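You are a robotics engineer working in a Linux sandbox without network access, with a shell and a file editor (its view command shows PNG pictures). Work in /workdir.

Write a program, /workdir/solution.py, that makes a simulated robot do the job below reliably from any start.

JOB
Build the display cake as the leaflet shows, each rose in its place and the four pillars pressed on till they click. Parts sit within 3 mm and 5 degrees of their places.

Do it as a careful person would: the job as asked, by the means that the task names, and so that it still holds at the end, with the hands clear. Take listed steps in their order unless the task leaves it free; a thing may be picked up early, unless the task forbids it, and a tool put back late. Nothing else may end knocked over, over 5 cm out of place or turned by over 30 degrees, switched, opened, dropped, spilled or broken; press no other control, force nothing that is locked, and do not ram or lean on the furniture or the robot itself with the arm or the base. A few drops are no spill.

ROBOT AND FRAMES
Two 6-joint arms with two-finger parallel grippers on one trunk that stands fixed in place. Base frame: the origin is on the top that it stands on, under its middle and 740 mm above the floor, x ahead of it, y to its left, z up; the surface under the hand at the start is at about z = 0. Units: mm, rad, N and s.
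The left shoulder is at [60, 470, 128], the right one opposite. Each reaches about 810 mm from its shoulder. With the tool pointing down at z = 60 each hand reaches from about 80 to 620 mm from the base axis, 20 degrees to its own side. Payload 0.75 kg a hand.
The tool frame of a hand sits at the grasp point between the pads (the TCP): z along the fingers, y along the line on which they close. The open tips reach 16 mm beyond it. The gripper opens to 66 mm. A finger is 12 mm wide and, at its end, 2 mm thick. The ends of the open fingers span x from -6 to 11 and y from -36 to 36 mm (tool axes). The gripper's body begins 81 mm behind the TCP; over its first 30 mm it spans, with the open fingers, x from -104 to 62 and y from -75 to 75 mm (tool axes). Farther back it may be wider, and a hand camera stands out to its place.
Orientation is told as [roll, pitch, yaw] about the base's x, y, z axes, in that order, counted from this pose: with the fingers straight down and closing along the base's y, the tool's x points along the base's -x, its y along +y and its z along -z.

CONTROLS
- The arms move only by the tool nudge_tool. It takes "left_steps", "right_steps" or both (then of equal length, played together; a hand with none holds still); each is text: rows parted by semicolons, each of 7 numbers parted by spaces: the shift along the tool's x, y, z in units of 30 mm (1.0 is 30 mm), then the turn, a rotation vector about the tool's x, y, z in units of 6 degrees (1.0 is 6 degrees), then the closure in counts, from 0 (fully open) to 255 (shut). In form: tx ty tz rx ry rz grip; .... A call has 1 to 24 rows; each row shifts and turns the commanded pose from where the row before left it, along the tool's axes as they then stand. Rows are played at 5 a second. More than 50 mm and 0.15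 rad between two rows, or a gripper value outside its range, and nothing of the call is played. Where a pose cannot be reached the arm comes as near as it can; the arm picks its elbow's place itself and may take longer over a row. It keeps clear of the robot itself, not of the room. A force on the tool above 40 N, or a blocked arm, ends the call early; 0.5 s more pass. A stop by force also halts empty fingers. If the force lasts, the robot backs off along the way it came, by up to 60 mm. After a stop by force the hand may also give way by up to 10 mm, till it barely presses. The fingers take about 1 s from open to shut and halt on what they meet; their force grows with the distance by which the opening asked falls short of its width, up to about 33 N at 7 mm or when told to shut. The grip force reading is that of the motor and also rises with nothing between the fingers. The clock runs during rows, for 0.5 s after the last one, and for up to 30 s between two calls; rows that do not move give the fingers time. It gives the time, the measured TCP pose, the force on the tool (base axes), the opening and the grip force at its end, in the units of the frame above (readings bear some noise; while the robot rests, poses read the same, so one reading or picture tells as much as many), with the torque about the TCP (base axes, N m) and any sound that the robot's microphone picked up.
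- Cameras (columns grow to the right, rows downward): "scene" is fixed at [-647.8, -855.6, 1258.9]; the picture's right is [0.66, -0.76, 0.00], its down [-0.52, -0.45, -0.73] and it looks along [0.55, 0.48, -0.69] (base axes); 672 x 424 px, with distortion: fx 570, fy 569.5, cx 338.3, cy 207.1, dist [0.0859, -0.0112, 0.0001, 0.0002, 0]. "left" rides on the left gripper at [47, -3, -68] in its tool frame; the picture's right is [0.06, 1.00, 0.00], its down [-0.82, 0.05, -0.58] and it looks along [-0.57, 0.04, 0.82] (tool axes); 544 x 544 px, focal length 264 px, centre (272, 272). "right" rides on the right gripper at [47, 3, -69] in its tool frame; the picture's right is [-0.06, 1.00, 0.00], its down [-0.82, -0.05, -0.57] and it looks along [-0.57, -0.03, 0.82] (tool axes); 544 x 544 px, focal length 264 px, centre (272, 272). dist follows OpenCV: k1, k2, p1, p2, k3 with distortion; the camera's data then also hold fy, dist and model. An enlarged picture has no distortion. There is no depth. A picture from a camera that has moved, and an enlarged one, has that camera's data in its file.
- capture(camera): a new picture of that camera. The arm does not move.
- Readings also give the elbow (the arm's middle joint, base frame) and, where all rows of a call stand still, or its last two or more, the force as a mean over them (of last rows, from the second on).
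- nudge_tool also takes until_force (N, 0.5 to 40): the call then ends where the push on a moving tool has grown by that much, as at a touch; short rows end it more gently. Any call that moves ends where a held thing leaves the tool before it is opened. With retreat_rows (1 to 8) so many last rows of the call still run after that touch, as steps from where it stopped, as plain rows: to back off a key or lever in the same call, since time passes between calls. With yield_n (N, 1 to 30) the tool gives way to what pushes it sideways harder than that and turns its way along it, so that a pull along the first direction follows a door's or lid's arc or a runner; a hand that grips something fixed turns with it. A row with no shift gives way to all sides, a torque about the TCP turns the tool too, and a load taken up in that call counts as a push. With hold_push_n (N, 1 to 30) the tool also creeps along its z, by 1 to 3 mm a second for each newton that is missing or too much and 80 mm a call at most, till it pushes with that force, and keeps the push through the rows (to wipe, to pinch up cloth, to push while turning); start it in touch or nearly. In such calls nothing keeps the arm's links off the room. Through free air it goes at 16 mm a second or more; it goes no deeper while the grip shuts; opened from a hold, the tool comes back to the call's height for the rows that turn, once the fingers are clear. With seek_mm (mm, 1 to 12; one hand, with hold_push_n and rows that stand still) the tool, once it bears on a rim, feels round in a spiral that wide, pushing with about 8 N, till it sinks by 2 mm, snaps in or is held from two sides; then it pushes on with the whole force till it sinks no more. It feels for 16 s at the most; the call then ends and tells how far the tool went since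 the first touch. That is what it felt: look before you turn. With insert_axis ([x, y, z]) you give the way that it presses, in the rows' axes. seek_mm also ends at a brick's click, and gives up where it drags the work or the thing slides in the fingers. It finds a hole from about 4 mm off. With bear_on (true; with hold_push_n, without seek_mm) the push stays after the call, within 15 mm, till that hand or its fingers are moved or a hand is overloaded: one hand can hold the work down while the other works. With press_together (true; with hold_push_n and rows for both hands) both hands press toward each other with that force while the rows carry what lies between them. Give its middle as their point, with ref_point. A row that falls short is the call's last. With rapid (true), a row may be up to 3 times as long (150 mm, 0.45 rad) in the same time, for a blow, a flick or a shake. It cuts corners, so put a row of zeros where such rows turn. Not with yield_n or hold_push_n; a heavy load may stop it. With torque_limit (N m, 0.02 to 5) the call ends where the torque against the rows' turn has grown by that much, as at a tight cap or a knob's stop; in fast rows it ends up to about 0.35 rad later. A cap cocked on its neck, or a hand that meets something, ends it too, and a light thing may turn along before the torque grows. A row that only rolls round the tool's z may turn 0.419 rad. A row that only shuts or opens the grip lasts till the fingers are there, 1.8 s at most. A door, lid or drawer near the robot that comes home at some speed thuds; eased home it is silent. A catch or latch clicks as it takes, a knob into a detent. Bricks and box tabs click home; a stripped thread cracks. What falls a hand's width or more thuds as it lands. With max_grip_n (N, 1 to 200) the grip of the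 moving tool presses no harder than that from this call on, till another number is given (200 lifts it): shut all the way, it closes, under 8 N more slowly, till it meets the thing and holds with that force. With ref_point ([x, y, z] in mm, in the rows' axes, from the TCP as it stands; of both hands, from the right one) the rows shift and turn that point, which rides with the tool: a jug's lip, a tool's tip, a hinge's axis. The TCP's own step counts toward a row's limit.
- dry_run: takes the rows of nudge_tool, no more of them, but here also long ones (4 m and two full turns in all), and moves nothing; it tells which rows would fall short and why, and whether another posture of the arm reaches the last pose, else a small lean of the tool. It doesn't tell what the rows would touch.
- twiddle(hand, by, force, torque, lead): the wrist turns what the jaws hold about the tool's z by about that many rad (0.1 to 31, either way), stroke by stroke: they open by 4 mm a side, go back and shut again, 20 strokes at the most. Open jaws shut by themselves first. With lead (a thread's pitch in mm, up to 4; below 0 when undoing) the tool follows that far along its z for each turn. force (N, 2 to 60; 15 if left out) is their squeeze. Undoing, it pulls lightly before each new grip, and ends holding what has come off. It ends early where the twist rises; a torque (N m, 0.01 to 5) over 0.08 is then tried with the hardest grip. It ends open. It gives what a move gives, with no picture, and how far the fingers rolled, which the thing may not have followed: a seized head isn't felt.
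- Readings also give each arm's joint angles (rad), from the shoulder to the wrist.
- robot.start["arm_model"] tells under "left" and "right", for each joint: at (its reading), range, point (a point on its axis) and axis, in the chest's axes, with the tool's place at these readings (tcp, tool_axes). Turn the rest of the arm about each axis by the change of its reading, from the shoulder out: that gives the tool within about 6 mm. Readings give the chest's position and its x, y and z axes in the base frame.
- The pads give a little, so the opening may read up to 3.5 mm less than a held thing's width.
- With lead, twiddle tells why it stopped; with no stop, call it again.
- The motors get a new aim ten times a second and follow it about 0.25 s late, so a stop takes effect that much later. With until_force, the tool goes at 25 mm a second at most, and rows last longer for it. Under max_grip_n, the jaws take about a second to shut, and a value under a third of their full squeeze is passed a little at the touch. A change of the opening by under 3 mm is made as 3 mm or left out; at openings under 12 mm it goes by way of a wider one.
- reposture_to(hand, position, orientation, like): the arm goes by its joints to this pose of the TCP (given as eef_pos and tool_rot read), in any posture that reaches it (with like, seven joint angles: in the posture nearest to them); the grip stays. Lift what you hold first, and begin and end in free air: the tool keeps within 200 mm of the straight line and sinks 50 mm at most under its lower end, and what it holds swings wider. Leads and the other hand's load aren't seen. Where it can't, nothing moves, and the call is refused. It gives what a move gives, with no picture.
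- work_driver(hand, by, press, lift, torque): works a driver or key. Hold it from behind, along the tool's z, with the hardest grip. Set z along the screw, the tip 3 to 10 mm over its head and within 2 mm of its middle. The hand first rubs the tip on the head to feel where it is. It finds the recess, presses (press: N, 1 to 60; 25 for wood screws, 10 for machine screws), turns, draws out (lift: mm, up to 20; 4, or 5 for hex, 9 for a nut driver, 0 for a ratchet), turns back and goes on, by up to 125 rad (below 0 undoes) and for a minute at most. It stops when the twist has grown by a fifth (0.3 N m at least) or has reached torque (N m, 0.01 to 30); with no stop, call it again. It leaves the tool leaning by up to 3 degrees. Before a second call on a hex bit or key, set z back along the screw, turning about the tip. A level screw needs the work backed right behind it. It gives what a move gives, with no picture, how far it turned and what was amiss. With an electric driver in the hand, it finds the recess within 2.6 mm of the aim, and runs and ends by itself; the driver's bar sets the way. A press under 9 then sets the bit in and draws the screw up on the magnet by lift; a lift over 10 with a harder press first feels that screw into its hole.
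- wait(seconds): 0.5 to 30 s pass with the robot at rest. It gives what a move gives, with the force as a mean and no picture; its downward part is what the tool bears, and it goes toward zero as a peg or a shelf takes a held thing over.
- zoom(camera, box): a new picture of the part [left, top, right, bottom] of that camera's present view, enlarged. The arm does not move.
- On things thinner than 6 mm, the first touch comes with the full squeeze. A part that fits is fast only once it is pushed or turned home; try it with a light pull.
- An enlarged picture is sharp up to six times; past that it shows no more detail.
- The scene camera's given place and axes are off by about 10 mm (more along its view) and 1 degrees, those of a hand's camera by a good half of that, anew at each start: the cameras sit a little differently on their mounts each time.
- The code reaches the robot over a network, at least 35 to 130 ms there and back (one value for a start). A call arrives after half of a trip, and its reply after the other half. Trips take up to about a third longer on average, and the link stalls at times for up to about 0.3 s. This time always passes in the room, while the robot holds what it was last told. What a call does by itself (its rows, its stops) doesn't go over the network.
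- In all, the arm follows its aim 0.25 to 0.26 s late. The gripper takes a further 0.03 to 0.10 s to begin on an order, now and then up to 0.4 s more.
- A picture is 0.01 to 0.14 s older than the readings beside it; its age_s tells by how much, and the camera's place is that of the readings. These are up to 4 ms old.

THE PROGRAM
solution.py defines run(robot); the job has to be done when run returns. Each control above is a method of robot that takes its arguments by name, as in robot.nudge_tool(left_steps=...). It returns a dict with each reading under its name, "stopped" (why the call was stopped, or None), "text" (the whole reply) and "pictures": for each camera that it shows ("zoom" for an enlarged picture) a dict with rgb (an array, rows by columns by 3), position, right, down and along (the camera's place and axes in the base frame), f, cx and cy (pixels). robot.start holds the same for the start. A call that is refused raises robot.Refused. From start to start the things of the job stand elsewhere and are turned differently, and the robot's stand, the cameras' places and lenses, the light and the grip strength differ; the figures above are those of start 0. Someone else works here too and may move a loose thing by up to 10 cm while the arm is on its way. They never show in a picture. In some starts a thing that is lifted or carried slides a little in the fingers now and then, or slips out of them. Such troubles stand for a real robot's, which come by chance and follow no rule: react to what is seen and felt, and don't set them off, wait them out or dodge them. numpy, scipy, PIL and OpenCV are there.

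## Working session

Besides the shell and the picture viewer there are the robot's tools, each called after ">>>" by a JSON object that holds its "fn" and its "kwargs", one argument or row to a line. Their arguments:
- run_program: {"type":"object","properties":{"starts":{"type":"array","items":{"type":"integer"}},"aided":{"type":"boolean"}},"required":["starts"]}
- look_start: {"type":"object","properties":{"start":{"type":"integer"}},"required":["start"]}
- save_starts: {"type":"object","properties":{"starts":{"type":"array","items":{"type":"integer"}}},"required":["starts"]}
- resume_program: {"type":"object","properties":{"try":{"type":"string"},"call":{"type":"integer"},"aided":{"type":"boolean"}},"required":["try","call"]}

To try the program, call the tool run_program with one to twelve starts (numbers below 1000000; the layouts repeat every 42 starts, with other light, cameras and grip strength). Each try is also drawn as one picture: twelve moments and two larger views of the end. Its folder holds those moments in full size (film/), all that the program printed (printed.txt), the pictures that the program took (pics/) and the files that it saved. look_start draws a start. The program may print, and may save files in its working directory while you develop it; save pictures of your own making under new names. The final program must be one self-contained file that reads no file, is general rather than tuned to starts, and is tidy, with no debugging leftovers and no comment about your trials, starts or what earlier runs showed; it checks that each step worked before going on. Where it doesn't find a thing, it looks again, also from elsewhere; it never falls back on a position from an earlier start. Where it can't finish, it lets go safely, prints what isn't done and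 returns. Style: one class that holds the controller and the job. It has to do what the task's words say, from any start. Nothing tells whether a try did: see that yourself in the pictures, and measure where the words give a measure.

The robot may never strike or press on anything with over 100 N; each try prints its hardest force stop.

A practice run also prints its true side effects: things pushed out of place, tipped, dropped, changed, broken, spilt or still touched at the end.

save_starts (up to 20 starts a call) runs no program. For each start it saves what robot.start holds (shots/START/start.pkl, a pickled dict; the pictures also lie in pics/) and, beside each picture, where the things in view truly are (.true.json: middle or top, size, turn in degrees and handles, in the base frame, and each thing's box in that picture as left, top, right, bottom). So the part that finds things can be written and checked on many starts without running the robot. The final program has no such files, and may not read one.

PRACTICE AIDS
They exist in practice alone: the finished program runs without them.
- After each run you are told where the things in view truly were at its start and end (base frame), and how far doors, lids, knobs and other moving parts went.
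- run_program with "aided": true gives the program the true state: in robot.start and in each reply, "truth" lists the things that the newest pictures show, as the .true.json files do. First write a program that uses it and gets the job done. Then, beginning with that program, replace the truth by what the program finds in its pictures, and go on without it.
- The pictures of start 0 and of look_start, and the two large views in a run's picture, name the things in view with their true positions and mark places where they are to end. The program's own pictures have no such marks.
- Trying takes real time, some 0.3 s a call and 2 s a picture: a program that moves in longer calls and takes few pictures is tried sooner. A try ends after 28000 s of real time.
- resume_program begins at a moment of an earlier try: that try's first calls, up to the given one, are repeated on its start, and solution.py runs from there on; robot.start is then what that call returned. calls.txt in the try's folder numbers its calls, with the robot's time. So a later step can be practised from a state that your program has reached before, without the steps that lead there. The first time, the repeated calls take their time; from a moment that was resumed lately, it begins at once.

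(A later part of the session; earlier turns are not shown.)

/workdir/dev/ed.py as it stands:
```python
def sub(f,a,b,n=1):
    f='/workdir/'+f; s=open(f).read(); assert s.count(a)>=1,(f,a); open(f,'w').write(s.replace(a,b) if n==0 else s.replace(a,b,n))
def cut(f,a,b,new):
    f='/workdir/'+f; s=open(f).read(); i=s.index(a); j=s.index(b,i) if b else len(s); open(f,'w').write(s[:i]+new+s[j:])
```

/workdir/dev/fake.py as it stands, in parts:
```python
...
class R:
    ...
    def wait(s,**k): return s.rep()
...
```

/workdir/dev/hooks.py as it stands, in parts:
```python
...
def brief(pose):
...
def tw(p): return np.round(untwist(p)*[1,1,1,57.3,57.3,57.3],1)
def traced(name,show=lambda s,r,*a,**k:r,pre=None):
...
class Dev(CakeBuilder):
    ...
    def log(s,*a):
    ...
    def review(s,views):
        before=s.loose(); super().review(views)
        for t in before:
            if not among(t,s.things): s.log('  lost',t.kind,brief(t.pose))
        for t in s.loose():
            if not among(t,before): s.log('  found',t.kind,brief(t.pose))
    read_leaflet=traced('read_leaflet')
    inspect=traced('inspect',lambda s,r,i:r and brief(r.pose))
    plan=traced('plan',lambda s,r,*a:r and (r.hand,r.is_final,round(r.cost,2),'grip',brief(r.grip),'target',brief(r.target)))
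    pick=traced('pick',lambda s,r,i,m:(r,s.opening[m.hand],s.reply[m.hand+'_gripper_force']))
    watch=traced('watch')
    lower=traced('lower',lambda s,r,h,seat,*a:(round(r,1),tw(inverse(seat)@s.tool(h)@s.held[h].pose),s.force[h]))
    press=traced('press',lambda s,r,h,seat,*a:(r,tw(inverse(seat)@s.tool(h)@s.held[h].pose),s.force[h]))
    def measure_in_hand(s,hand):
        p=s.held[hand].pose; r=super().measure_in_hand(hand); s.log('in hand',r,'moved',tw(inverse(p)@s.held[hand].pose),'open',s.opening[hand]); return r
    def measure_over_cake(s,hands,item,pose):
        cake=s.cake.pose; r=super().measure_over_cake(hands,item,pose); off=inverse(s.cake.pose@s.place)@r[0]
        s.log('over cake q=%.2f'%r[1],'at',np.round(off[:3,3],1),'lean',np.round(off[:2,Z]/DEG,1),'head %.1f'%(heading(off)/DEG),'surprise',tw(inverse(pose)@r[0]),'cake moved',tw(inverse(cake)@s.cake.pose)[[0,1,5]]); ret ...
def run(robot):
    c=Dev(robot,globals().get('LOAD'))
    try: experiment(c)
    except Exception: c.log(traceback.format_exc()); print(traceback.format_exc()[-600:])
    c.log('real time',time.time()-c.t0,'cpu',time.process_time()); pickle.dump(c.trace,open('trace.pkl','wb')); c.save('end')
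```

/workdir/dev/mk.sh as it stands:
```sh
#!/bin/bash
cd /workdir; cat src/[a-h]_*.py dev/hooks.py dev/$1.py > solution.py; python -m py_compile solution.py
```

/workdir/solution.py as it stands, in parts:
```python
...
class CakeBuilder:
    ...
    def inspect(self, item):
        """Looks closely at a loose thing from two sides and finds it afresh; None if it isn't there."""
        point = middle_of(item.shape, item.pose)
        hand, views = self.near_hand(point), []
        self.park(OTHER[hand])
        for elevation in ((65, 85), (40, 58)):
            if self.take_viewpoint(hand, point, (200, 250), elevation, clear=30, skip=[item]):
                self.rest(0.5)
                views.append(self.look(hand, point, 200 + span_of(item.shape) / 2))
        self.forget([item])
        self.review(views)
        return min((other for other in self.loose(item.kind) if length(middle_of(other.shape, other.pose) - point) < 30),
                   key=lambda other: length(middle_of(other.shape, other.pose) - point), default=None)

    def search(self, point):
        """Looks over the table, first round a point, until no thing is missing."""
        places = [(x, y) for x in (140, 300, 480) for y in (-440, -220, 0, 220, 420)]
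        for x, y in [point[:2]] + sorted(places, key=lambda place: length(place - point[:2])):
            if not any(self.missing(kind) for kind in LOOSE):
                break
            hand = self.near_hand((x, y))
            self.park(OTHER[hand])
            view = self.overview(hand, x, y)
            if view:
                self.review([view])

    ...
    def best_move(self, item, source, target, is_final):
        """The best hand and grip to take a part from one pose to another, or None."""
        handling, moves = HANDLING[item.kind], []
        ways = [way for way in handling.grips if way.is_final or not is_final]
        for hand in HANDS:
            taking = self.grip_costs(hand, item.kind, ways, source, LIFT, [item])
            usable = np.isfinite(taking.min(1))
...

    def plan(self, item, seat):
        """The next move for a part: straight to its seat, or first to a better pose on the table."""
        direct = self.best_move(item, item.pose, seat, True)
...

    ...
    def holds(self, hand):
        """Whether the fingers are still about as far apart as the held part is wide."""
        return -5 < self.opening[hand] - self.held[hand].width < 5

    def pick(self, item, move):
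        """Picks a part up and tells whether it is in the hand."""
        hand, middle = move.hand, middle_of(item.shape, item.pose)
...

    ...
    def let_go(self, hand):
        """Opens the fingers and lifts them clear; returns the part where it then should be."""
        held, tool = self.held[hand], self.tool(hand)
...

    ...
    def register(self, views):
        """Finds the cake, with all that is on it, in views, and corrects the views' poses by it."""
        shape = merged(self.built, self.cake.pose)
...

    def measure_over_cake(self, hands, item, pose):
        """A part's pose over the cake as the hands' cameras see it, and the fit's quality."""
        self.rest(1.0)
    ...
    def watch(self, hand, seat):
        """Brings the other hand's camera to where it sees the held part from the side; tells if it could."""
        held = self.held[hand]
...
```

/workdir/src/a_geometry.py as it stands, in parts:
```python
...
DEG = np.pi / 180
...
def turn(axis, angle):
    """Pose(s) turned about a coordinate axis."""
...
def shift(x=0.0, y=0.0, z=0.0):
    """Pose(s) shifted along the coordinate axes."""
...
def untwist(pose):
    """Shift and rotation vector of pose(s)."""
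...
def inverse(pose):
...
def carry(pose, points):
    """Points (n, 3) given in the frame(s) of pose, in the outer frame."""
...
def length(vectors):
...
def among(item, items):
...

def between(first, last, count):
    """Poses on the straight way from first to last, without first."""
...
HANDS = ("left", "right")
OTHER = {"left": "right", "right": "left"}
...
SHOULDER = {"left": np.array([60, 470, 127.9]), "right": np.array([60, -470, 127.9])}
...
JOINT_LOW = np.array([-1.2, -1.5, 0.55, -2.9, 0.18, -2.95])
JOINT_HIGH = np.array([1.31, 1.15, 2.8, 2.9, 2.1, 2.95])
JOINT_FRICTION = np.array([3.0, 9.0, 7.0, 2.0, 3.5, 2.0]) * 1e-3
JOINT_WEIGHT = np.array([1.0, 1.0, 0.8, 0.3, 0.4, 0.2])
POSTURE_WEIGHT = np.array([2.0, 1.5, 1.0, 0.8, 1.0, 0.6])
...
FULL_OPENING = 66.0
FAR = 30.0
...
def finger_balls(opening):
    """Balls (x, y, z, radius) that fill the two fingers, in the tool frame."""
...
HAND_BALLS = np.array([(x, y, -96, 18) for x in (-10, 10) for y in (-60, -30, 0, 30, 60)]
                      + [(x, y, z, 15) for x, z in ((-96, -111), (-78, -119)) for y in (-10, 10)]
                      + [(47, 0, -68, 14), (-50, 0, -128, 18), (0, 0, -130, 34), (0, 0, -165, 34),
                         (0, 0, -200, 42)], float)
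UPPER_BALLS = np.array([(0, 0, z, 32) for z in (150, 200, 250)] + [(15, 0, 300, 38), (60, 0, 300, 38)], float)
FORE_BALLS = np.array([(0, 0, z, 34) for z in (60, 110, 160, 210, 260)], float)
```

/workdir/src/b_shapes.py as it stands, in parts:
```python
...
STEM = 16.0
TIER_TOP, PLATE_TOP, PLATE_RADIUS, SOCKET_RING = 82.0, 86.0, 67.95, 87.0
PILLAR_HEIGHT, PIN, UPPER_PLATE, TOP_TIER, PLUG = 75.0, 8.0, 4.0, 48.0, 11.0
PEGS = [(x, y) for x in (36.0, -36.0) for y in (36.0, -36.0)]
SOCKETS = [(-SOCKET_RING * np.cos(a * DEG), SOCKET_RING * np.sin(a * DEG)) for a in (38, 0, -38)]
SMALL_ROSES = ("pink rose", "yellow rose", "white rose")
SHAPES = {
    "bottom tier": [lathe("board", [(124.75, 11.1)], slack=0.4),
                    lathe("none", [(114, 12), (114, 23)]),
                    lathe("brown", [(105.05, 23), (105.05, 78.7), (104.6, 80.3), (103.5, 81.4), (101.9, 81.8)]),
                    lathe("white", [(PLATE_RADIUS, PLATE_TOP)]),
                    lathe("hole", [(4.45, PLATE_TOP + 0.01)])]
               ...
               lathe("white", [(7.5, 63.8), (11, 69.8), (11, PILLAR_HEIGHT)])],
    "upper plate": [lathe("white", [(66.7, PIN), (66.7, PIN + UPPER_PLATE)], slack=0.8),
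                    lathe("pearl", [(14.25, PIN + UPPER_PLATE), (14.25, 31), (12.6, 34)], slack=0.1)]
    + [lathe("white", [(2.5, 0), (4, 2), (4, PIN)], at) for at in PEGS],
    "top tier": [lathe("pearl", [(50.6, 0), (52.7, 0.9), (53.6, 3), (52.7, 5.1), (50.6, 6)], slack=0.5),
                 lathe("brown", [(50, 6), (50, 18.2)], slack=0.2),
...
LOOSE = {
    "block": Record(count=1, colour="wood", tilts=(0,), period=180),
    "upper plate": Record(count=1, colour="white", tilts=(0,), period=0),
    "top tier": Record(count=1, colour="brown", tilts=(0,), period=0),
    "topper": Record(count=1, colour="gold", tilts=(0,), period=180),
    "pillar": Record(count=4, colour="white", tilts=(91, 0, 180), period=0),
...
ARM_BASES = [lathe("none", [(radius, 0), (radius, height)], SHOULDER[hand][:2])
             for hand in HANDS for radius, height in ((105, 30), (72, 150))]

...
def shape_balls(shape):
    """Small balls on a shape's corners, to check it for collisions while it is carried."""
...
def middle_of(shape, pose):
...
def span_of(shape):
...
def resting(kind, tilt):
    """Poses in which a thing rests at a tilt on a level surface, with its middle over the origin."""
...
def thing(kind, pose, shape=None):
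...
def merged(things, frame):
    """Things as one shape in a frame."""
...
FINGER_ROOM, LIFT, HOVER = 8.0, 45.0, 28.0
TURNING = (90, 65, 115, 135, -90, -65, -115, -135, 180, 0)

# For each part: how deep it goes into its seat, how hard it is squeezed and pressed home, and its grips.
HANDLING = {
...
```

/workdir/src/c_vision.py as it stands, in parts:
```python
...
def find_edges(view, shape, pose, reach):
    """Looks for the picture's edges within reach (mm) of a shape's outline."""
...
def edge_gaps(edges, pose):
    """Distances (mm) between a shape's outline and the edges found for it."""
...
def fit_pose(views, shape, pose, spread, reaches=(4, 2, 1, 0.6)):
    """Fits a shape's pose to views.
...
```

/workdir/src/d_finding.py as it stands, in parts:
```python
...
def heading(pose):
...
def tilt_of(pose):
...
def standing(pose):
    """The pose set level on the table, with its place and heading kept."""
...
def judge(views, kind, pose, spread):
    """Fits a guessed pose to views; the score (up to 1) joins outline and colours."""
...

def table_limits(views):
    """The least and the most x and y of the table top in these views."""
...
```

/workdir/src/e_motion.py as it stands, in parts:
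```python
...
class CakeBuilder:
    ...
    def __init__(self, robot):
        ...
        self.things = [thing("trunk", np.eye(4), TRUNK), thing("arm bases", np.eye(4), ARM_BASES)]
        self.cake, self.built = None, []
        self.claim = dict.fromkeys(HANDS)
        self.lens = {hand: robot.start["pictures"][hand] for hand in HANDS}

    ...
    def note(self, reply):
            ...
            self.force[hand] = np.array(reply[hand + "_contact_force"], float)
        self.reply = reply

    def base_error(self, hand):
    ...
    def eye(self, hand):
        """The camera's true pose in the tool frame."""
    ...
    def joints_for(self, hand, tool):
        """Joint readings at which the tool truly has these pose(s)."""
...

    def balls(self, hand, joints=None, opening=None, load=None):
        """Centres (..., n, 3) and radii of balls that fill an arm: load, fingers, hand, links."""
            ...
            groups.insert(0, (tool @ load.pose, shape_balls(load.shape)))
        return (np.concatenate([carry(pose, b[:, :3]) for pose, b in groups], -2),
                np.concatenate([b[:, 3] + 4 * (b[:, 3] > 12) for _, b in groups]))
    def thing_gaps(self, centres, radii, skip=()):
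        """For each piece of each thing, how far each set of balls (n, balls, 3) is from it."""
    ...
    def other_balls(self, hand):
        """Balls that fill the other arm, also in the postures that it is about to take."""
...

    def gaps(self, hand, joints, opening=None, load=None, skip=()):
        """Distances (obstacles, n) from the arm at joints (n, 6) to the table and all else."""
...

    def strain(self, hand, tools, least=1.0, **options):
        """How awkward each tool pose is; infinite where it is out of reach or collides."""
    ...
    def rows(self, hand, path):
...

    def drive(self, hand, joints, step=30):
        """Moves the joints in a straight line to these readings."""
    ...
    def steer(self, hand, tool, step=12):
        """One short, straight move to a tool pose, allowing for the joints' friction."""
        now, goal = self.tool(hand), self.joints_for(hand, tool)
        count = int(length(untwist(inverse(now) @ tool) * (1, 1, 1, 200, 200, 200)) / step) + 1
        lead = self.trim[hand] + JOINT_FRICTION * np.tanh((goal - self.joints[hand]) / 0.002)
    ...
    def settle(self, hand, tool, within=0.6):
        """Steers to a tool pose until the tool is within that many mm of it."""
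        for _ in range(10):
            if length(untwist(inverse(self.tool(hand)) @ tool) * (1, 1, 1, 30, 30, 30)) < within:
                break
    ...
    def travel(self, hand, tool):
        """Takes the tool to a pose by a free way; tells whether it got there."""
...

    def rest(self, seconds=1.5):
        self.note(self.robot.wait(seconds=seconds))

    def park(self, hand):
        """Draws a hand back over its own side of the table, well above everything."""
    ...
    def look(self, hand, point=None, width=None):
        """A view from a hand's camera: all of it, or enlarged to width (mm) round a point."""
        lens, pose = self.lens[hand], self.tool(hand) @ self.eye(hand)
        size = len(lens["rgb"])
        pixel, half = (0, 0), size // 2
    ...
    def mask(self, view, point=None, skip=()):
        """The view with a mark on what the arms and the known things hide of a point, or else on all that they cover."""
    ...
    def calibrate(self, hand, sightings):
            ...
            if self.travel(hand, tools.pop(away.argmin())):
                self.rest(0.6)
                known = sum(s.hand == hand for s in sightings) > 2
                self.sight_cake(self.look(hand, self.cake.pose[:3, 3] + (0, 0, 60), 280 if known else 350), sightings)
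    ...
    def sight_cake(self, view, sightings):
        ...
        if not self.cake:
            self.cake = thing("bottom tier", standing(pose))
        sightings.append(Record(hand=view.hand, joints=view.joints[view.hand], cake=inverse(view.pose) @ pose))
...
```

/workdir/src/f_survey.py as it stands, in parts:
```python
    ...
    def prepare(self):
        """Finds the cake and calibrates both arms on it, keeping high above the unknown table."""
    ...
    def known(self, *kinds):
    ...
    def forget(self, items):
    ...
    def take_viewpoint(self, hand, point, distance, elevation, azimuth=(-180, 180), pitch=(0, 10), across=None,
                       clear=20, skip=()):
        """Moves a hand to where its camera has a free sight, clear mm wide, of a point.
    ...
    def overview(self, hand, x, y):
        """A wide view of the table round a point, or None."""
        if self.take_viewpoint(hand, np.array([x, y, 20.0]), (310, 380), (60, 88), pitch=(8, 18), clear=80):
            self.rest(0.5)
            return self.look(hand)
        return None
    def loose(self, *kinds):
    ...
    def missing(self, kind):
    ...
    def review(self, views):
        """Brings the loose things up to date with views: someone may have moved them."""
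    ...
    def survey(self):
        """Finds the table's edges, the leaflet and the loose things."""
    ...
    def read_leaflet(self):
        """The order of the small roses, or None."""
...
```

```bash
cd /workdir; cp -r src src_bak_0140; python - <<'E'
exec(open('dev/ed.py').read())
A='src/a_geometry.py';B='src/b_shapes.py';E_='src/e_motion.py';F='src/f_survey.py';D='src/d_finding.py'
sub(A,'''def between(first, last, count):''','''def apart(first, last, lever):
    """Distance between poses; a turn counts as the way that it makes at a lever (mm)."""
    return length(untwist(inverse(first) @ last) * (1, 1, 1, lever, lever, lever))


def between(first, last, count):''')
sub(A,'''JOINT_WEIGHT =''','''JOINT_STIFFNESS = np.array([43.0, 265.0, 227.0, 10.0, 37.0, 10.0]) * 1e3
JOINT_WEIGHT =''')
sub(B,'((105, 30), (72, 150))','((111, 36), (80, 160))')
cut(B,'# For each part: how deep',None,'''# For each part: its tilt when it is put down on the table, how deep it goes into its seat, the turn after
# which it fits again, how hard it is squeezed, the elevations from which it is watched, and its grips.
HANDLING = {
    "red rose": Record(rest=90, depth=STEM, period=15, squeeze=6, watch=(8, 35),
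                       grips=grips(37, (31,), (50, 45, 55, 40, 30, 20), (6,))
                       + grips(37, (29,), TURNING, (6,), is_final=False)),
    **{kind: Record(rest=90, depth=STEM, period=15, squeeze=6, watch=(8, 35),
                    grips=grips(28, (30,), (40, 45, 30, 50, 20), (7,))
                    + grips(28, (26,), TURNING, (8,), is_final=False)) for kind in SMALL_ROSES},
    "pillar": Record(rest=91, depth=12, period=15, squeeze=200, watch=(8, 35),
                     grips=grips(17, (43, 36), (50, 55, 45, 60, 40), (10,))
                     + grips(17, (36,), TURNING[:-2], (10,), is_final=False)),
    "upper plate": Record(rest=0, depth=PIN, period=90, squeeze=200, watch=(-2, 2),
                          grips=grips(28.5, (27,), (25, 35, 15, 45), (6,))),
    "top tier": Record(rest=0, depth=22, period=15, squeeze=6, watch=(8, 35),
                       grips=grips(40, (TOP_TIER,), (15, 25, 35), (5,), aside=30.5)
                       + grips(40, (TOP_TIER,), (15, 25, 35), (5,), aside=-30.5)),
    "topper": Record(rest=0, depth=PLUG, period=180, squeeze=15, watch=(8, 35),
                     grips=grips(12, (45,), (45, 55, 35, 65, 25), (6,), (90, 270))
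                     + grips(12, (45,), (0, -25, -45), (6,), (90, 270), is_final=False)),
}

''')
cut(E_,'    def balls(self','        return (np.concatenate([carry(pose, b','''    def balls(self, hand, joints, opening=None):
        """Centres (..., n, 3) and radii of balls that fill an arm: load, fingers, hand, links.

        With an opening given, the hand is taken to be empty.
        """
        upper, fore, tool = self.links(hand, joints)
        fingers = finger_balls(opening or self.opening[hand])
        groups = [(tool, fingers), (tool, HAND_BALLS), (fore, FORE_BALLS), (upper, UPPER_BALLS)]
        if self.held[hand] and not opening:
            groups.insert(0, (tool @ self.held[hand].pose, shape_balls(self.held[hand].shape)))
''')
cut(E_,'    def gaps(self','    def strain(self','''    def gaps(self, hand, joints, opening=None, skip=()):
        """Distances (obstacles, n) from the arm at joints (n, 6) to the table and all else.

        With an opening given, a grip is being planned: the load and the other arm are left out.
        """
        centres, radii = self.balls(hand, joints, opening)
        walls = np.minimum(self.table[1, :2] - centres[..., :2], centres[..., Y:Z] - self.table[0, Y]).min(-1)
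        gaps = [(centres[..., Z] - radii).min(1), (walls - radii).min(1) - 5]
        gaps += self.thing_gaps(centres, radii, skip)
        links = len(FORE_BALLS) + len(UPPER_BALLS)
        own = length(centres[:, :-links - 3, None] - centres[:, None, -links:])
        gaps.append((own - radii[:-links - 3, None] - radii[-links:]).min((1, 2)) + 8)
        if not opening:
            others, sizes = self.other_balls(hand)
            room = cdist(centres.reshape(-1, 3), others) - sizes
            gaps.append((room.min(1).reshape(len(joints), -1) - radii).min(1) - 5)
        gaps = np.array(gaps)
        gaps[1, np.any((joints < JOINT_LOW) | (joints > JOINT_HIGH), 1)] = -1
        return gaps

''')
sub(E_,'count = int(length(untwist(inverse(now) @ tool) * (1, 1, 1, 200, 200, 200)) / step) + 1','count = int(apart(now, tool, 200) / step) + 1')
sub(E_,'if length(untwist(inverse(self.tool(hand)) @ tool) * (1, 1, 1, 30, 30, 30)) < within:','if apart(self.tool(hand), tool, 30) < within:')
sub(E_,'''    def drive(self''','''    def permits(self, hand, tools):
        """Whether the robot's own guard lets the tool come to the last of these poses by way of the others."""
        goals = self.joints_for(hand, tools)
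        path = np.vstack([np.linspace(self.command[hand], goals[0], 9)[1:], goals[1:]])
        return "last pose" not in self.robot.dry_run(**self.rows(hand, path))["text"]

    def drive(self''')
sub(E_,'''        self.claim = dict.fromkeys(HANDS)
''','''        self.claim, self.barred = dict.fromkeys(HANDS), {hand: [] for hand in HANDS}
''')
sub(E_,'''        lens, pose = self.lens[hand], self.tool(hand) @ self.eye(hand)
''','''        if self.is_moving:
            self.rest(0.7)
        lens, pose = self.lens[hand], self.tool(hand) @ self.eye(hand)
''')
sub(E_,'''    def rest(self, seconds=1.5):
        self.note(self.robot.wait(seconds=seconds))
''','''    def rest(self, seconds):
        self.note(self.robot.wait(seconds=seconds))
        self.is_moving = False
''')
sub(E_,'''        self.reply = reply
''','''        self.reply, self.is_moving = reply, True
''')
sub(E_,'''                self.rest(0.6)
''','')
sub(F,'''            self.rest(0.5)
''','')
sub(D,'''def table_limits(views):''','''def turned_to_pins(views, pose):
    """The upper plate's pose, turned about its axis to where the views show its pins."""
    def evidence(turned):
        edges = [find_edges(view, SHAPES["upper plate"], turned, 2) for view in views]
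        return sum(np.sum((e.found & (e.pieces > 1)) / (1 + edge_gaps(e, turned) ** 2)) for e in edges)
    return max(pose @ turn(Z, np.arange(-45, 45, 1.5) * DEG), key=evidence)


def table_limits(views):''')
E
cat > src/g_handling.py <<'E'

    # --- finding a part

    def near_hand(self, point):
        return "left" if point[Y] > -40 else "right"

    def inspect(self, item):
        """Looks closely at a loose thing from two sides and finds it afresh; None if it isn't there."""
        point = middle_of(item.shape, item.pose)
        hand, views = self.near_hand(point), []
        self.park(OTHER[hand])
        for elevation in ((65, 85), (40, 58)):
            if self.take_viewpoint(hand, point, (200, 250), elevation, clear=30, skip=[item]):
                views.append(self.look(hand, point, 200 + span_of(item.shape) / 2))
        self.forget([item])
        self.review(views)
        ways = [(length(middle_of(other.shape, other.pose) - point), other) for other in self.loose(item.kind)]
        return min(ways + [(30, None)], key=lambda way: way[0])[1]

    def search(self, point):
        """Looks over the table, first round a point, until no thing is missing."""
        places = [(x, y) for x in (140, 300, 480) for y in (-440, -220, 0, 220, 420)]
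        for x, y in [point[:2]] + sorted(places, key=lambda place: length(place - point[:2])):
            if not any(self.missing(kind) for kind in LOOSE):
                break
            hand = self.near_hand((x, y))
            self.park(OTHER[hand])
            view = self.overview(hand, x, y)
            if view:
                self.review([view])

    def locate(self, kind, seat):
        """The loose part of a kind that is easiest to bring to a seat, freshly measured, or None."""
        self.search(self.last_point)
        items = self.loose(kind)
        if len(items) > 1:
            moves = [self.best_move(item, item.pose, seat, True) for item in items]
            items = [items[np.argmin([move.cost if move else np.inf for move in moves])]]
        if not items:
            return None
        self.last_point = items[0].pose[:3, 3]
        item = self.inspect(items[0])
        self.search(self.last_point)
        return item if among(item, self.things) else None

    # --- choosing a grip

    def grip_costs(self, hand, tools, width, lift, skip=()):
        """How awkward it is to grip a part with the tool at these poses, and to lift it from there."""
        options = dict(opening=min(width + 2 * FINGER_ROOM, FULL_OPENING), skip=skip)
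        costs = self.strain(hand, tools, **options)
        free = np.isfinite(costs)
        if free.any():
            costs[free] += 0.5 * self.strain(hand, shift(z=lift) @ tools[free], **options)
            for barred in self.barred[hand]:
                costs[free] += 1 / (1e-3 + (apart(barred, tools[free], 50) / 20) ** 4)
        return costs

    def best_move(self, item, source, target, is_final):
        """The best hand and grip to take a part from one pose to another, or None."""
        handling, moves = HANDLING[item.kind], []
        ways = [way for way in handling.grips if way.is_final or not is_final]
        tools, width = np.array([way.tools for way in ways]), ways[0].width
        for hand in HANDS:
            taking = self.grip_costs(hand, source @ tools, width, LIFT, [item])
            usable = np.isfinite(taking.min(1))
            if not usable.any():
                continue
            putting = self.grip_costs(hand, target @ tools[usable], width, handling.depth + HOVER, [item])
            for way, take, put in zip(itertools.compress(ways, usable), taking[usable], putting):
                grip = way.tools[take.argmin()]
                moves.append(Record(hand=hand, width=width, grip=grip, is_final=is_final,
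                                    target=target @ way.tools[put.argmin()] @ inverse(grip),
                                    cost=way.cost + take.min() + put.min()))
        return min((move for move in moves if move.cost < 50), key=lambda move: move.cost, default=None)

    def detour(self, item, seat):
        """A move to a free place on the table from which the part can be brought to its seat, or None."""
        rests = resting(item.kind, HANDLING[item.kind].rest)
        balls, moves = shape_balls(item.shape), []
        for tries in range(400):
            place = self.random.uniform((120, -420), (480, 420))
            pose = shift(*place) @ rests[self.random.integers(len(rests))]
            room = self.thing_gaps(carry(pose, balls[:, :3])[None], balls[:, 3], [item])
            if np.min([[FAR]] + room) < FAR or (place[Y] * item.pose[Y, 3] < 0 and tries < 200):
                continue
            second = self.best_move(item, pose, seat, True)
            first = second and self.best_move(item, item.pose, pose, False)
            if first:
                first.cost += second.cost
                moves.append(first)
            if len(moves) == 5:
                break
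        return min(moves, key=lambda move: move.cost, default=None)

    def plan(self, item, seat):
        """The next move for a part: straight to its seat, or first to a better pose on the table."""
        self.barred = {hand: [] for hand in HANDS}
        for _ in range(12):
            move = self.best_move(item, item.pose, seat, True) or self.detour(item, seat)
            if not move:
                break
            self.park(OTHER[move.hand])
            self.grip(move.hand, move.width + 2 * FINGER_ROOM)
            tool = item.pose @ move.grip
            if self.permits(move.hand, shift(z=[150, LIFT, -1.5]) @ tool):
                return move
            self.barred[move.hand].append(tool)
        return None

    # --- picking up and putting down

    def holds(self, hand):
        """Whether the fingers are still about as far apart as the held part is wide."""
        return -5 < self.opening[hand] - self.held[hand].width < 5

    def pick(self, item, move):
        """Picks a part up and tells whether it is in the hand."""
        hand, middle = move.hand, middle_of(item.shape, item.pose)
        above = shift(z=LIFT) @ item.pose @ move.grip
        if not (self.travel(hand, above) and self.settle(hand, above, 3)):
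            return False
        view = self.mask(self.look(hand, middle, 2 * span_of(item.shape)), middle, [item])
        fit = judge([view], item.kind, item.pose, (3, 3, 0.5, 0.01, 0.01, 0.05))
        if fit.score < 0.5:
            return False
        item.pose = fit.pose
        tool = item.pose @ move.grip
        stages = ((22, 3), (8, 2), (0, 0.8))
        if not all(self.settle(hand, shift(z=height) @ tool, within) for height, within in stages):
            self.steer(hand, above)
            return False
        self.grip(hand, 0, HANDLING[item.kind].squeeze)
        self.held[hand] = Record(kind=item.kind, shape=item.shape, width=move.width,
                                 pose=inverse(self.tool(hand)) @ item.pose)
        self.forget([item])
        if not self.holds(hand):
            self.let_go(hand)
            return False
        self.steer(hand, above)
        return True

    def measure_in_hand(self, hand):
        """Finds how the part sits in the fingers, from the hand's own camera; tells whether it is there."""
        held = self.held[hand]
        if not self.holds(hand):
            return False
        view = self.look(hand, middle_of(held.shape, self.tool(hand) @ held.pose), 2 * span_of(held.shape))
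        view, tool, fits = self.mask(view, skip=[held, *self.things]), self.tool(hand), []
        for angle in (0, 15, -15, 30, -30):
            fits.append(fit_pose([view], held.shape, tool @ turn(Y, angle * DEG) @ held.pose,
                                 (2, 2, 2, 0.1, 0.1, 0.1), (5, 3, 2, 1, 0.7)))
            if fits[-1][1] > 0.7:
                break
        pose, self.quality = max(fits, key=lambda fit: fit[1])
        if self.quality > 0.4:
            held.pose = inverse(tool) @ pose
        return self.quality > 0.4

    def let_go(self, hand):
        """Opens the fingers and lifts them clear; returns the part where it then should be."""
        held, tool = self.held[hand], self.tool(hand)
        self.held[hand] = None
        self.grip(hand, held.width + 2 * FINGER_ROOM)
        self.steer(hand, shift(z=LIFT) @ tool)
        item = thing(held.kind, tool @ held.pose)
        self.things.append(item)
        return item

    def lower(self, hand, goal, heights):
        """Lowers the held part through these heights over a pose until it bears; returns the height reached."""
        held, trim = self.held[hand], self.trim[hand]
        for height in heights:
            is_free = self.steer(hand, shift(z=height) @ goal @ inverse(held.pose))
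            reached = (self.tool(hand) @ held.pose - goal)[Z, 3]
            if reached - height > 2.2 or not (is_free and self.holds(hand)):
                break
        if is_free:
            self.trim[hand] = trim
        return reached

    def put_down(self, hand, pose):
        """Lays the held part on the table at a pose, if it can be brought there."""
        held = self.held[hand]
        if not (self.measure_in_hand(hand) and self.travel(hand, shift(z=LIFT) @ pose @ inverse(held.pose))):
            return
        self.measure_in_hand(hand)
        if all(self.settle(hand, shift(z=height) @ pose @ inverse(held.pose), 1.5) for height in (20, 6)):
            self.lower(hand, pose, (3, 1, 0))
            self.last_point = self.let_go(hand).pose[:3, 3]

    def give_up(self, hand):
        """Frees a hand: a part that it still holds is laid on a free place of the table."""
        for _ in range(6):
            if not (self.held[hand] and self.holds(hand)):
                break
            self.park(OTHER[hand])
            pose = self.free_place(hand)
            if pose is not None:
                self.put_down(hand, pose)
        if self.held[hand]:
            self.held[hand], self.last_point = None, self.tool(hand)[:3, 3]
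            self.grip(hand, FULL_OPENING)

    def free_place(self, hand):
        """A pose on the table, clear of all things, in which the held part can be put down; or None."""
        held = self.held[hand]
        rests = np.concatenate([resting(held.kind, tilt) for tilt in {HANDLING[held.kind].rest}])
        places = self.random.uniform((120, -420), (480, 420), (1500, 2))
        poses = (shift(*places.T) @ rests[self.random.integers(len(rests), size=len(places))]
                 @ turn(Z, self.random.uniform(0, 2 * np.pi, len(places))))
        balls = shape_balls(held.shape)
        room = np.min(self.thing_gaps(carry(poses, balls[:, :3]), balls[:, 3]), 0)
        costs = self.grip_costs(hand, poses @ inverse(held.pose), held.width, LIFT) + np.where(room < FAR, np.inf, 0)
        return poses[costs.argmin()] if np.isfinite(costs.min()) else None

    # --- fitting a part

    def register(self, views):
        """Finds the cake, with all that is on it, in views, and corrects the views' poses by it."""
        shape = merged(self.built, self.cake.pose)
        masked = [self.mask(view, self.cake.pose[:3, 3] + (0, 0, PLATE_TOP), self.built) for view in views]
        pose, _ = fit_pose(masked, shape, self.cake.pose, (2, 2, 0.01, 1e-4, 1e-4, 0.015), (3, 2, 1))
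        moved = standing(pose) @ inverse(self.cake.pose)
        for item in self.built:
            item.pose = moved @ item.pose
        for view, clear in zip(views, masked):
            seen, _ = fit_pose([clear], shape, self.cake.pose, (0.6, 0.6, 0.6, 0.003, 0.003, 0.003), (1.5, 1, 0.6))
            view.pose = self.cake.pose @ inverse(seen) @ view.pose

    def measure_over_cake(self, hands, item, pose):
        """A part's pose over the cake as the hands' cameras see it, and the fit's quality."""
        middle = middle_of(item.shape, pose)
        aim = (middle + np.r_[pose[:2, 3], PLATE_TOP]) / 2
        views = [self.look(hand, aim, 150 + middle[Z] - PLATE_TOP) for hand in hands]
        self.register(views)
        masked = [self.mask(view, middle, [item]) for view in views]
        spread = (2, 2, 2, 0.06, 0.06, 0.06)
        if item.kind == "upper plate" and pose[Z, 3] > PLATE_TOP + PILLAR_HEIGHT + 6:
            pose = turned_to_pins(masked, fit_pose(masked, item.shape[:2], pose, spread, (4, 2, 1))[0])
        return fit_pose(masked, item.shape, pose, spread, (4, 2, 1, 0.6))

    def measure_held(self, hand, hands):
        """Measures the held part over the cake; returns how far off it was thought to be (infinite: not seen)."""
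        self.rest(1.0)
        held, tool = self.held[hand], self.tool(hand)
        pose, quality = self.measure_over_cake(hands, held, tool @ held.pose)
        if quality < 0.45:
            return np.inf
        held.pose, before = inverse(tool) @ pose, held.pose
        return apart(before, held.pose, 30)

    def handiest_turn(self, hand, place):
        """Of the turns in which the held part fits a place, the one that suits the arm best; or None."""
        held, handling = self.held[hand], HANDLING[self.held[hand].kind]
        places = place @ turn(Z, np.arange(0, 360, handling.period) * DEG)
        tools = self.cake.pose @ places @ inverse(held.pose)
        costs = self.grip_costs(hand, tools, held.width, handling.depth + HOVER)
        costs[0] -= 1
        return places[costs.argmin()] if np.isfinite(costs.min()) else None

    def watch(self, hand, seat):
        """Brings the other hand's camera to where it sees the held part from the side; tells if it could."""
        held, handling = self.held[hand], HANDLING[self.held[hand].kind]
        tool = seat @ inverse(held.pose)
        self.claim[hand] = list(self.joints_for(hand, shift(z=[-10, 15, LIFT + 10]) @ tool))
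        point = seat[:3, 3] + (0, 0, handling.depth + 8)
        own = heading(tool @ self.eye(hand) @ turn(Y, -90 * DEG)) / DEG
        done = self.take_viewpoint(OTHER[hand], point, (150, 240), handling.watch, across=own, clear=25,
                                   skip=self.known("bottom tier", "upper plate", "top tier"))
        self.claim[hand] = None
        return done

    def fit_part(self, hand, place):
        """Fits the held part to a place (in the cake's frame); returns the hands that see it there, or None."""
        held, hands = self.held[hand], None
        depth = HANDLING[held.kind].depth

        def hover(height):
            return shift(z=depth + height) @ self.cake.pose @ place @ inverse(held.pose)

        if not self.measure_in_hand(hand):
            return None
        for _ in range(9):
            place = self.handiest_turn(hand, place) if self.holds(hand) else None
            if place is None:
                break
            if apart(self.tool(hand), hover(14), 120) > 40:
                hands = None
                self.park(OTHER[hand])
                self.travel(hand, hover(HOVER))
                self.measure_in_hand(hand)
                continue
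            hands = hands or ([hand, OTHER[hand]] if self.watch(hand, self.cake.pose @ place) else [hand])
            if (self.settle(hand, hover(12), 2) and self.measure_held(hand, hands) < 6
                    and self.settle(hand, hover(4), 0.6) and self.measure_held(hand, hands) < 2.5
                    and self.settle(hand, hover(2.5), 0.5) and self.insert(hand, hands, place)):
                return hands
            self.settle(hand, shift(z=hover(14)[Z, 3] - self.tool(hand)[Z, 3]) @ self.tool(hand), 3)
        return None

    def insert(self, hand, hands, place):
        """Lowers the held part into its seat, presses a pillar home, and tells whether the part sits."""
        held = self.held[hand]
        depth = HANDLING[held.kind].depth
        reached = self.lower(hand, self.cake.pose @ place, np.r_[depth:0:-2, 0, 0])
        if reached > depth - 3:
            return False
        if held.kind == "pillar":
            return self.press(hand)
        self.measure_held(hand, hands)
        return self.sits(self.tool(hand) @ held.pose, place, held.kind, 1.5)

    def press(self, hand):
        """Presses the held part straight down, harder and harder, until it clicks; then eases off."""
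        start, has_clicked = self.joints[hand] + self.trim[hand], False
        foot = self.tool(hand) @ self.held[hand].pose
        nearby = self.tool(hand, self.joints[hand] + np.eye(6) * 1e-3) @ self.held[hand].pose
        levers = (foot - nearby)[:, Z, 3] * 1e3
        for force in range(4, 37, 4):
            goal = start + force * levers / JOINT_STIFFNESS + JOINT_FRICTION * np.tanh(levers / 30)
            is_free = self.play(hand, np.linspace(self.command[hand], goal, 4)[1:])
            has_clicked = "click" in self.reply["text"]
            if has_clicked or not (is_free and self.holds(hand)):
                break
        self.drive(hand, self.joints[hand], 10)
        return has_clicked

    def sits(self, pose, place, kind, slack=1.0):
        """Whether a part at this pose is in its place."""
        off = inverse(self.cake.pose @ place) @ pose
        period = HANDLING[kind].period
        turned = abs((heading(off) / DEG + period / 2) % period - period / 2) if period > 15 else 0
        return length(off[:3, 3]) < 2.2 * slack and max(tilt_of(off), turned) < 3.5 * slack
E
cat > src/h_job.py <<'E'

    # --- the job

    def add(self, kind, place):
        """Puts a part of a kind in its place (in the cake's frame); tells whether it sits there."""
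        item = None
        for _ in range(8):
            seat = self.cake.pose @ place
            item = item or self.locate(kind, seat)
            move = item and self.plan(item, seat)
            is_held, item = move and self.pick(item, move), None
            if not is_held:
                continue
            hands = None
            if move.is_final:
                hands = self.fit_part(move.hand, inverse(self.cake.pose) @ move.target)
            else:
                self.put_down(move.hand, move.target)
            if not hands:
                self.give_up(move.hand)
                continue
            item = self.let_go(move.hand)
            item.pose, quality = self.measure_over_cake(hands, item, item.pose)
            if kind == "pillar" or (quality > 0.45 and self.sits(item.pose, place, kind)):
                self.built.append(item)
                return True
            if quality <= 0.45:
                self.forget([item])
                item, self.last_point = None, seat[:3, 3]
        return False

    def over(self, height):
        """A place over the part that was fitted last, at a height of the cake."""
        return shift(*(inverse(self.cake.pose) @ self.built[-1].pose)[:2, 3], height)

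    def steps(self, order):
        """The leaflet's steps: which part goes where, in the cake's frame."""
        yield "red rose", shift(z=PLATE_TOP - STEM)
        for kind, socket in zip(order, SOCKETS):
            yield kind, shift(*socket, TIER_TOP + 0.75 - STEM)
        for peg in sorted(PEGS, key=lambda peg: -length(carry(self.cake.pose, [(*peg, 0)])[0] - SHOULDER["right"])):
            yield "pillar", shift(*peg, PLATE_TOP)
        yield "upper plate", shift(z=PLATE_TOP + PILLAR_HEIGHT - PIN)
        yield "top tier", self.over(PLATE_TOP + PILLAR_HEIGHT + UPPER_PLATE)
        yield "topper", self.over(PLATE_TOP + PILLAR_HEIGHT + UPPER_PLATE + TOP_TIER - PLUG)
E
python - <<'E'
exec(open('/workdir/dev/ed.py').read())
sub('src/e_motion.py','''        self.cake, self.built = None, []
''','''        self.cake, self.built, self.last_point = None, [], np.array([300.0, 0.0, 0.0])
''')
H='dev/hooks.py'
cut(H,"    lower=traced(","def run(robot)",'''    lower=traced('lower',lambda s,r,h,seat,*a:(round(r,1),tw(inverse(seat)@s.tool(h)@s.held[h].pose),s.force[h]))
    def press(s,hand):
        s.pressing=True; r=super().press(hand); s.pressing=False; s.log('press',r); return r
    def play(s,hand,path,**o):
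        r=super().play(hand,path,**o)
        if getattr(s,'pressing',0):
            off=inverse(s.cake.pose@s.place)@s.tool(hand)@s.held[hand].pose
            s.log('   pressing',np.round(off[:3,3],1),'lean',np.round(off[:2,Z]/DEG,1),s.force[hand],np.round((s.command[hand]-s.joints[hand])*1e3),s.opening[hand])
        return r
    def permits(s,hand,tools):
        r=super().permits(hand,tools); s.ncall+=1
        if not r: s.log('not permitted',hand,brief(tools[-1]))
        return r
    fit_part=traced('fit_part'); put_down=traced('put_down',pre=lambda s,h,p:brief(p)); insert=traced('insert')
    def give_up(s,hand):
        if s.held[hand]: s.log('GIVE UP',hand,s.opening[hand])
        super().give_up(hand)
    def handiest_turn(s,hand,place):
        r=super().handiest_turn(hand,place)
        if r is None or not np.allclose(r,place): s.log('turn changed',None if r is None else round(heading(inverse(place)@r)/DEG))
        return r
    def measure_in_hand(s,hand):
        p=s.held[hand].pose; s.quality=0; r=super().measure_in_hand(hand); s.log('in hand %.2f'%s.quality,'moved',tw(inverse(p)@s.held[hand].pose),'open',s.opening[hand]); return r
    def measure_over_cake(s,hands,item,pose):
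        cake=s.cake.pose; r=super().measure_over_cake(hands,item,pose); off=inverse(s.cake.pose@s.place)@r[0]
        s.log('over cake q=%.2f'%r[1],'at',np.round(off[:3,3],1),'lean',np.round(off[:2,Z]/DEG,1),'head %.1f'%(heading(off)/DEG),'surprise',tw(inverse(pose)@r[0]),'cake moved',tw(inverse(cake)@s.cake.pose)[[0,1,5]]); return r
''')
sub(H,"round(r.cost,2)","float(round(r.cost,2))")
sub(H,"(round(r,1),tw","(float(round(r,1)),tw")
E
cat > dev/x6.py <<'E'
def experiment(c):
    if not globals().get('LOAD'):
        c.prepare(); c.survey(); c.order=c.read_leaflet()
    n=len(c.built)-1
    for i,(kind,place) in enumerate(c.steps(c.order)):
        if i>=n and not c.add(kind,place): break
    for h in HANDS: c.park(h)
E
dev/mk.sh x6; grep -n "dry_run\|zoom" runs/015_start0/calls.txt | head -3; head -5 runs/015_start0/calls.txt
```

```text
1:1 0.1 s zoom
2:2 0.3 s dry_run
3:3 0.4 s dry_run
1 0.1 s zoom
2 0.3 s dry_run
3 0.4 s dry_run
4 0.6 s dry_run
5 0.7 s dry_run
```

>>> {"fn": "run_program", "kwargs": {
  "starts": [0,2]
}}

```text
start 0: the program ran to its end; ended at 1386 s after 1135 calls; force stops 21, the hardest at 46 N; side effects: none; picture: runs/017_start0/film.png
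truly, at the start (base frame, mm): bottom tier middle [300.0, 0.0, 49.0], turned -90.0 degrees; red paste rose middle [493.0, 217.0, 18.0], turned -178.0 degrees; pink paste rose middle [93.0, 335.0, 18.0], turned 123.0 degrees; yellow paste rose middle [392.0, 319.0, 18.0], turned 120.0 degrees; white paste rose middle [113.0, 167.0, 18.0], turned 11.0 degrees; upper plate middle [375.0, -215.0, 17.0], turned -90.0 degrees; top tier middle [381.0, 208.0, 24.0], turned -85.0 degrees; heart topper middle [441.0, 396.0, 31.0], turned -65.0 degrees; cake pillar middle [118.0, -69.0, 11.0], turned 83.0 degrees; cake pillar middle [356.0, -330.0, 11.0], turned -90.0 degrees; cake pillar middle [240.0, -383.0, 11.0], turned 177.0 degrees; cake pillar middle [166.0, -287.0, 11.0], turned 112.0 degrees; flower block middle [270.0, 275.0, 12.0], turned -90.0 degrees; display cake leaflet middle [558.0, -250.0, 133.0], turned -91.0 degrees
truly, at the end (base frame, mm): bottom tier middle [298.0, -44.0, 49.0], turned -102.0 degrees; red paste rose middle [298.0, -44.0, 92.0], turned 42.0 degrees; pink paste rose middle [243.0, 22.0, 84.0], turned 129.0 degrees; yellow paste rose middle [214.0, -26.0, 84.0], turned -67.0 degrees; white paste rose middle [221.0, -82.0, 84.0], turned -10.0 degrees; upper plate middle [376.0, -224.0, 17.0], turned -86.0 degrees; top tier middle [381.0, 208.0, 24.0], turned -85.0 degrees; heart topper middle [441.0, 396.0, 31.0], turned -65.0 degrees; cake pillar middle [118.0, -69.0, 11.0], turned 83.0 degrees; cake pillar middle [341.0, -17.0, 124.0], turned -47.0 degrees; cake pillar middle [217.0, -165.0, 11.0], turned -125.0 degrees; cake pillar middle [166.0, -287.0, 11.0], turned 112.0 degrees; display cake leaflet middle [558.0, -250.0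, 133.0], turned -91.0 degrees; flower block middle [270.0, 275.0, 12.0], turned -90.0 degrees

start 2: the program ran to its end; ended at 2450 s after 2287 calls; force stops 3, the hardest at 44 N; side effects: show block was pushed out of place; picture: runs/017_start2/film.png
truly, at the start (base frame, mm): bottom tier middle [350.0, 46.0, 49.0], turned -91.0 degrees; red paste rose middle [370.0, 299.0, 22.0], turned -146.0 degrees; pink paste rose middle [583.0, 383.0, 18.0], turned -119.0 degrees; yellow paste rose middle [172.0, 259.0, 18.0], turned 25.0 degrees; white paste rose middle [503.0, 402.0, 18.0], turned -12.0 degrees; upper plate middle [415.0, -180.0, 17.0], turned -104.0 degrees; top tier middle [553.0, 177.0, 24.0], turned -4.0 degrees; heart topper middle [148.0, 335.0, 31.0], turned 73.0 degrees; cake pillar middle [178.0, -180.0, 11.0], turned -58.0 degrees; cake pillar middle [249.0, -250.0, 11.0], turned -107.0 degrees; cake pillar middle [214.0, -376.0, 11.0], turned -175.0 degrees; cake pillar middle [398.0, -349.0, 11.0], turned 108.0 degrees; flower block middle [320.0, 325.0, 12.0], turned -90.0 degrees; display cake leaflet middle [628.0, -236.0, 133.0], turned -89.0 degrees
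truly, at the end (base frame, mm): bottom tier middle [384.0, 140.0, 49.0], turned -71.0 degrees; red paste rose middle [383.0, 140.0, 92.0], turned 19.0 degrees; pink paste rose middle [302.0, 168.0, 84.0], turned -167.0 degrees; yellow paste rose middle [302.0, 111.0, 84.0], turned -9.0 degrees; white paste rose middle [337.0, 67.0, 84.0], turned -131.0 degrees; upper plate middle [415.0, -180.0, 17.0], turned -104.0 degrees; top tier middle [554.0, 178.0, 24.0], turned -4.0 degrees; heart topper middle [148.0, 335.0, 31.0], turned 73.0 degrees; cake pillar middle [406.0, 186.0, 124.0], turned -88.0 degrees; cake pillar middle [314.0, -272.0, 11.0], turned -174.0 degrees; cake pillar middle [214.0, -376.0, 11.0], turned -175.0 degrees; cake pillar middle [396.0, 163.0, 97.0], turned -112.0 degrees; flower block middle [315.0, 377.0, 12.0], turned -85.0 degrees; display cake leaflet middle [628.0, -236.0, 133.0], turned -89.0 degrees
```

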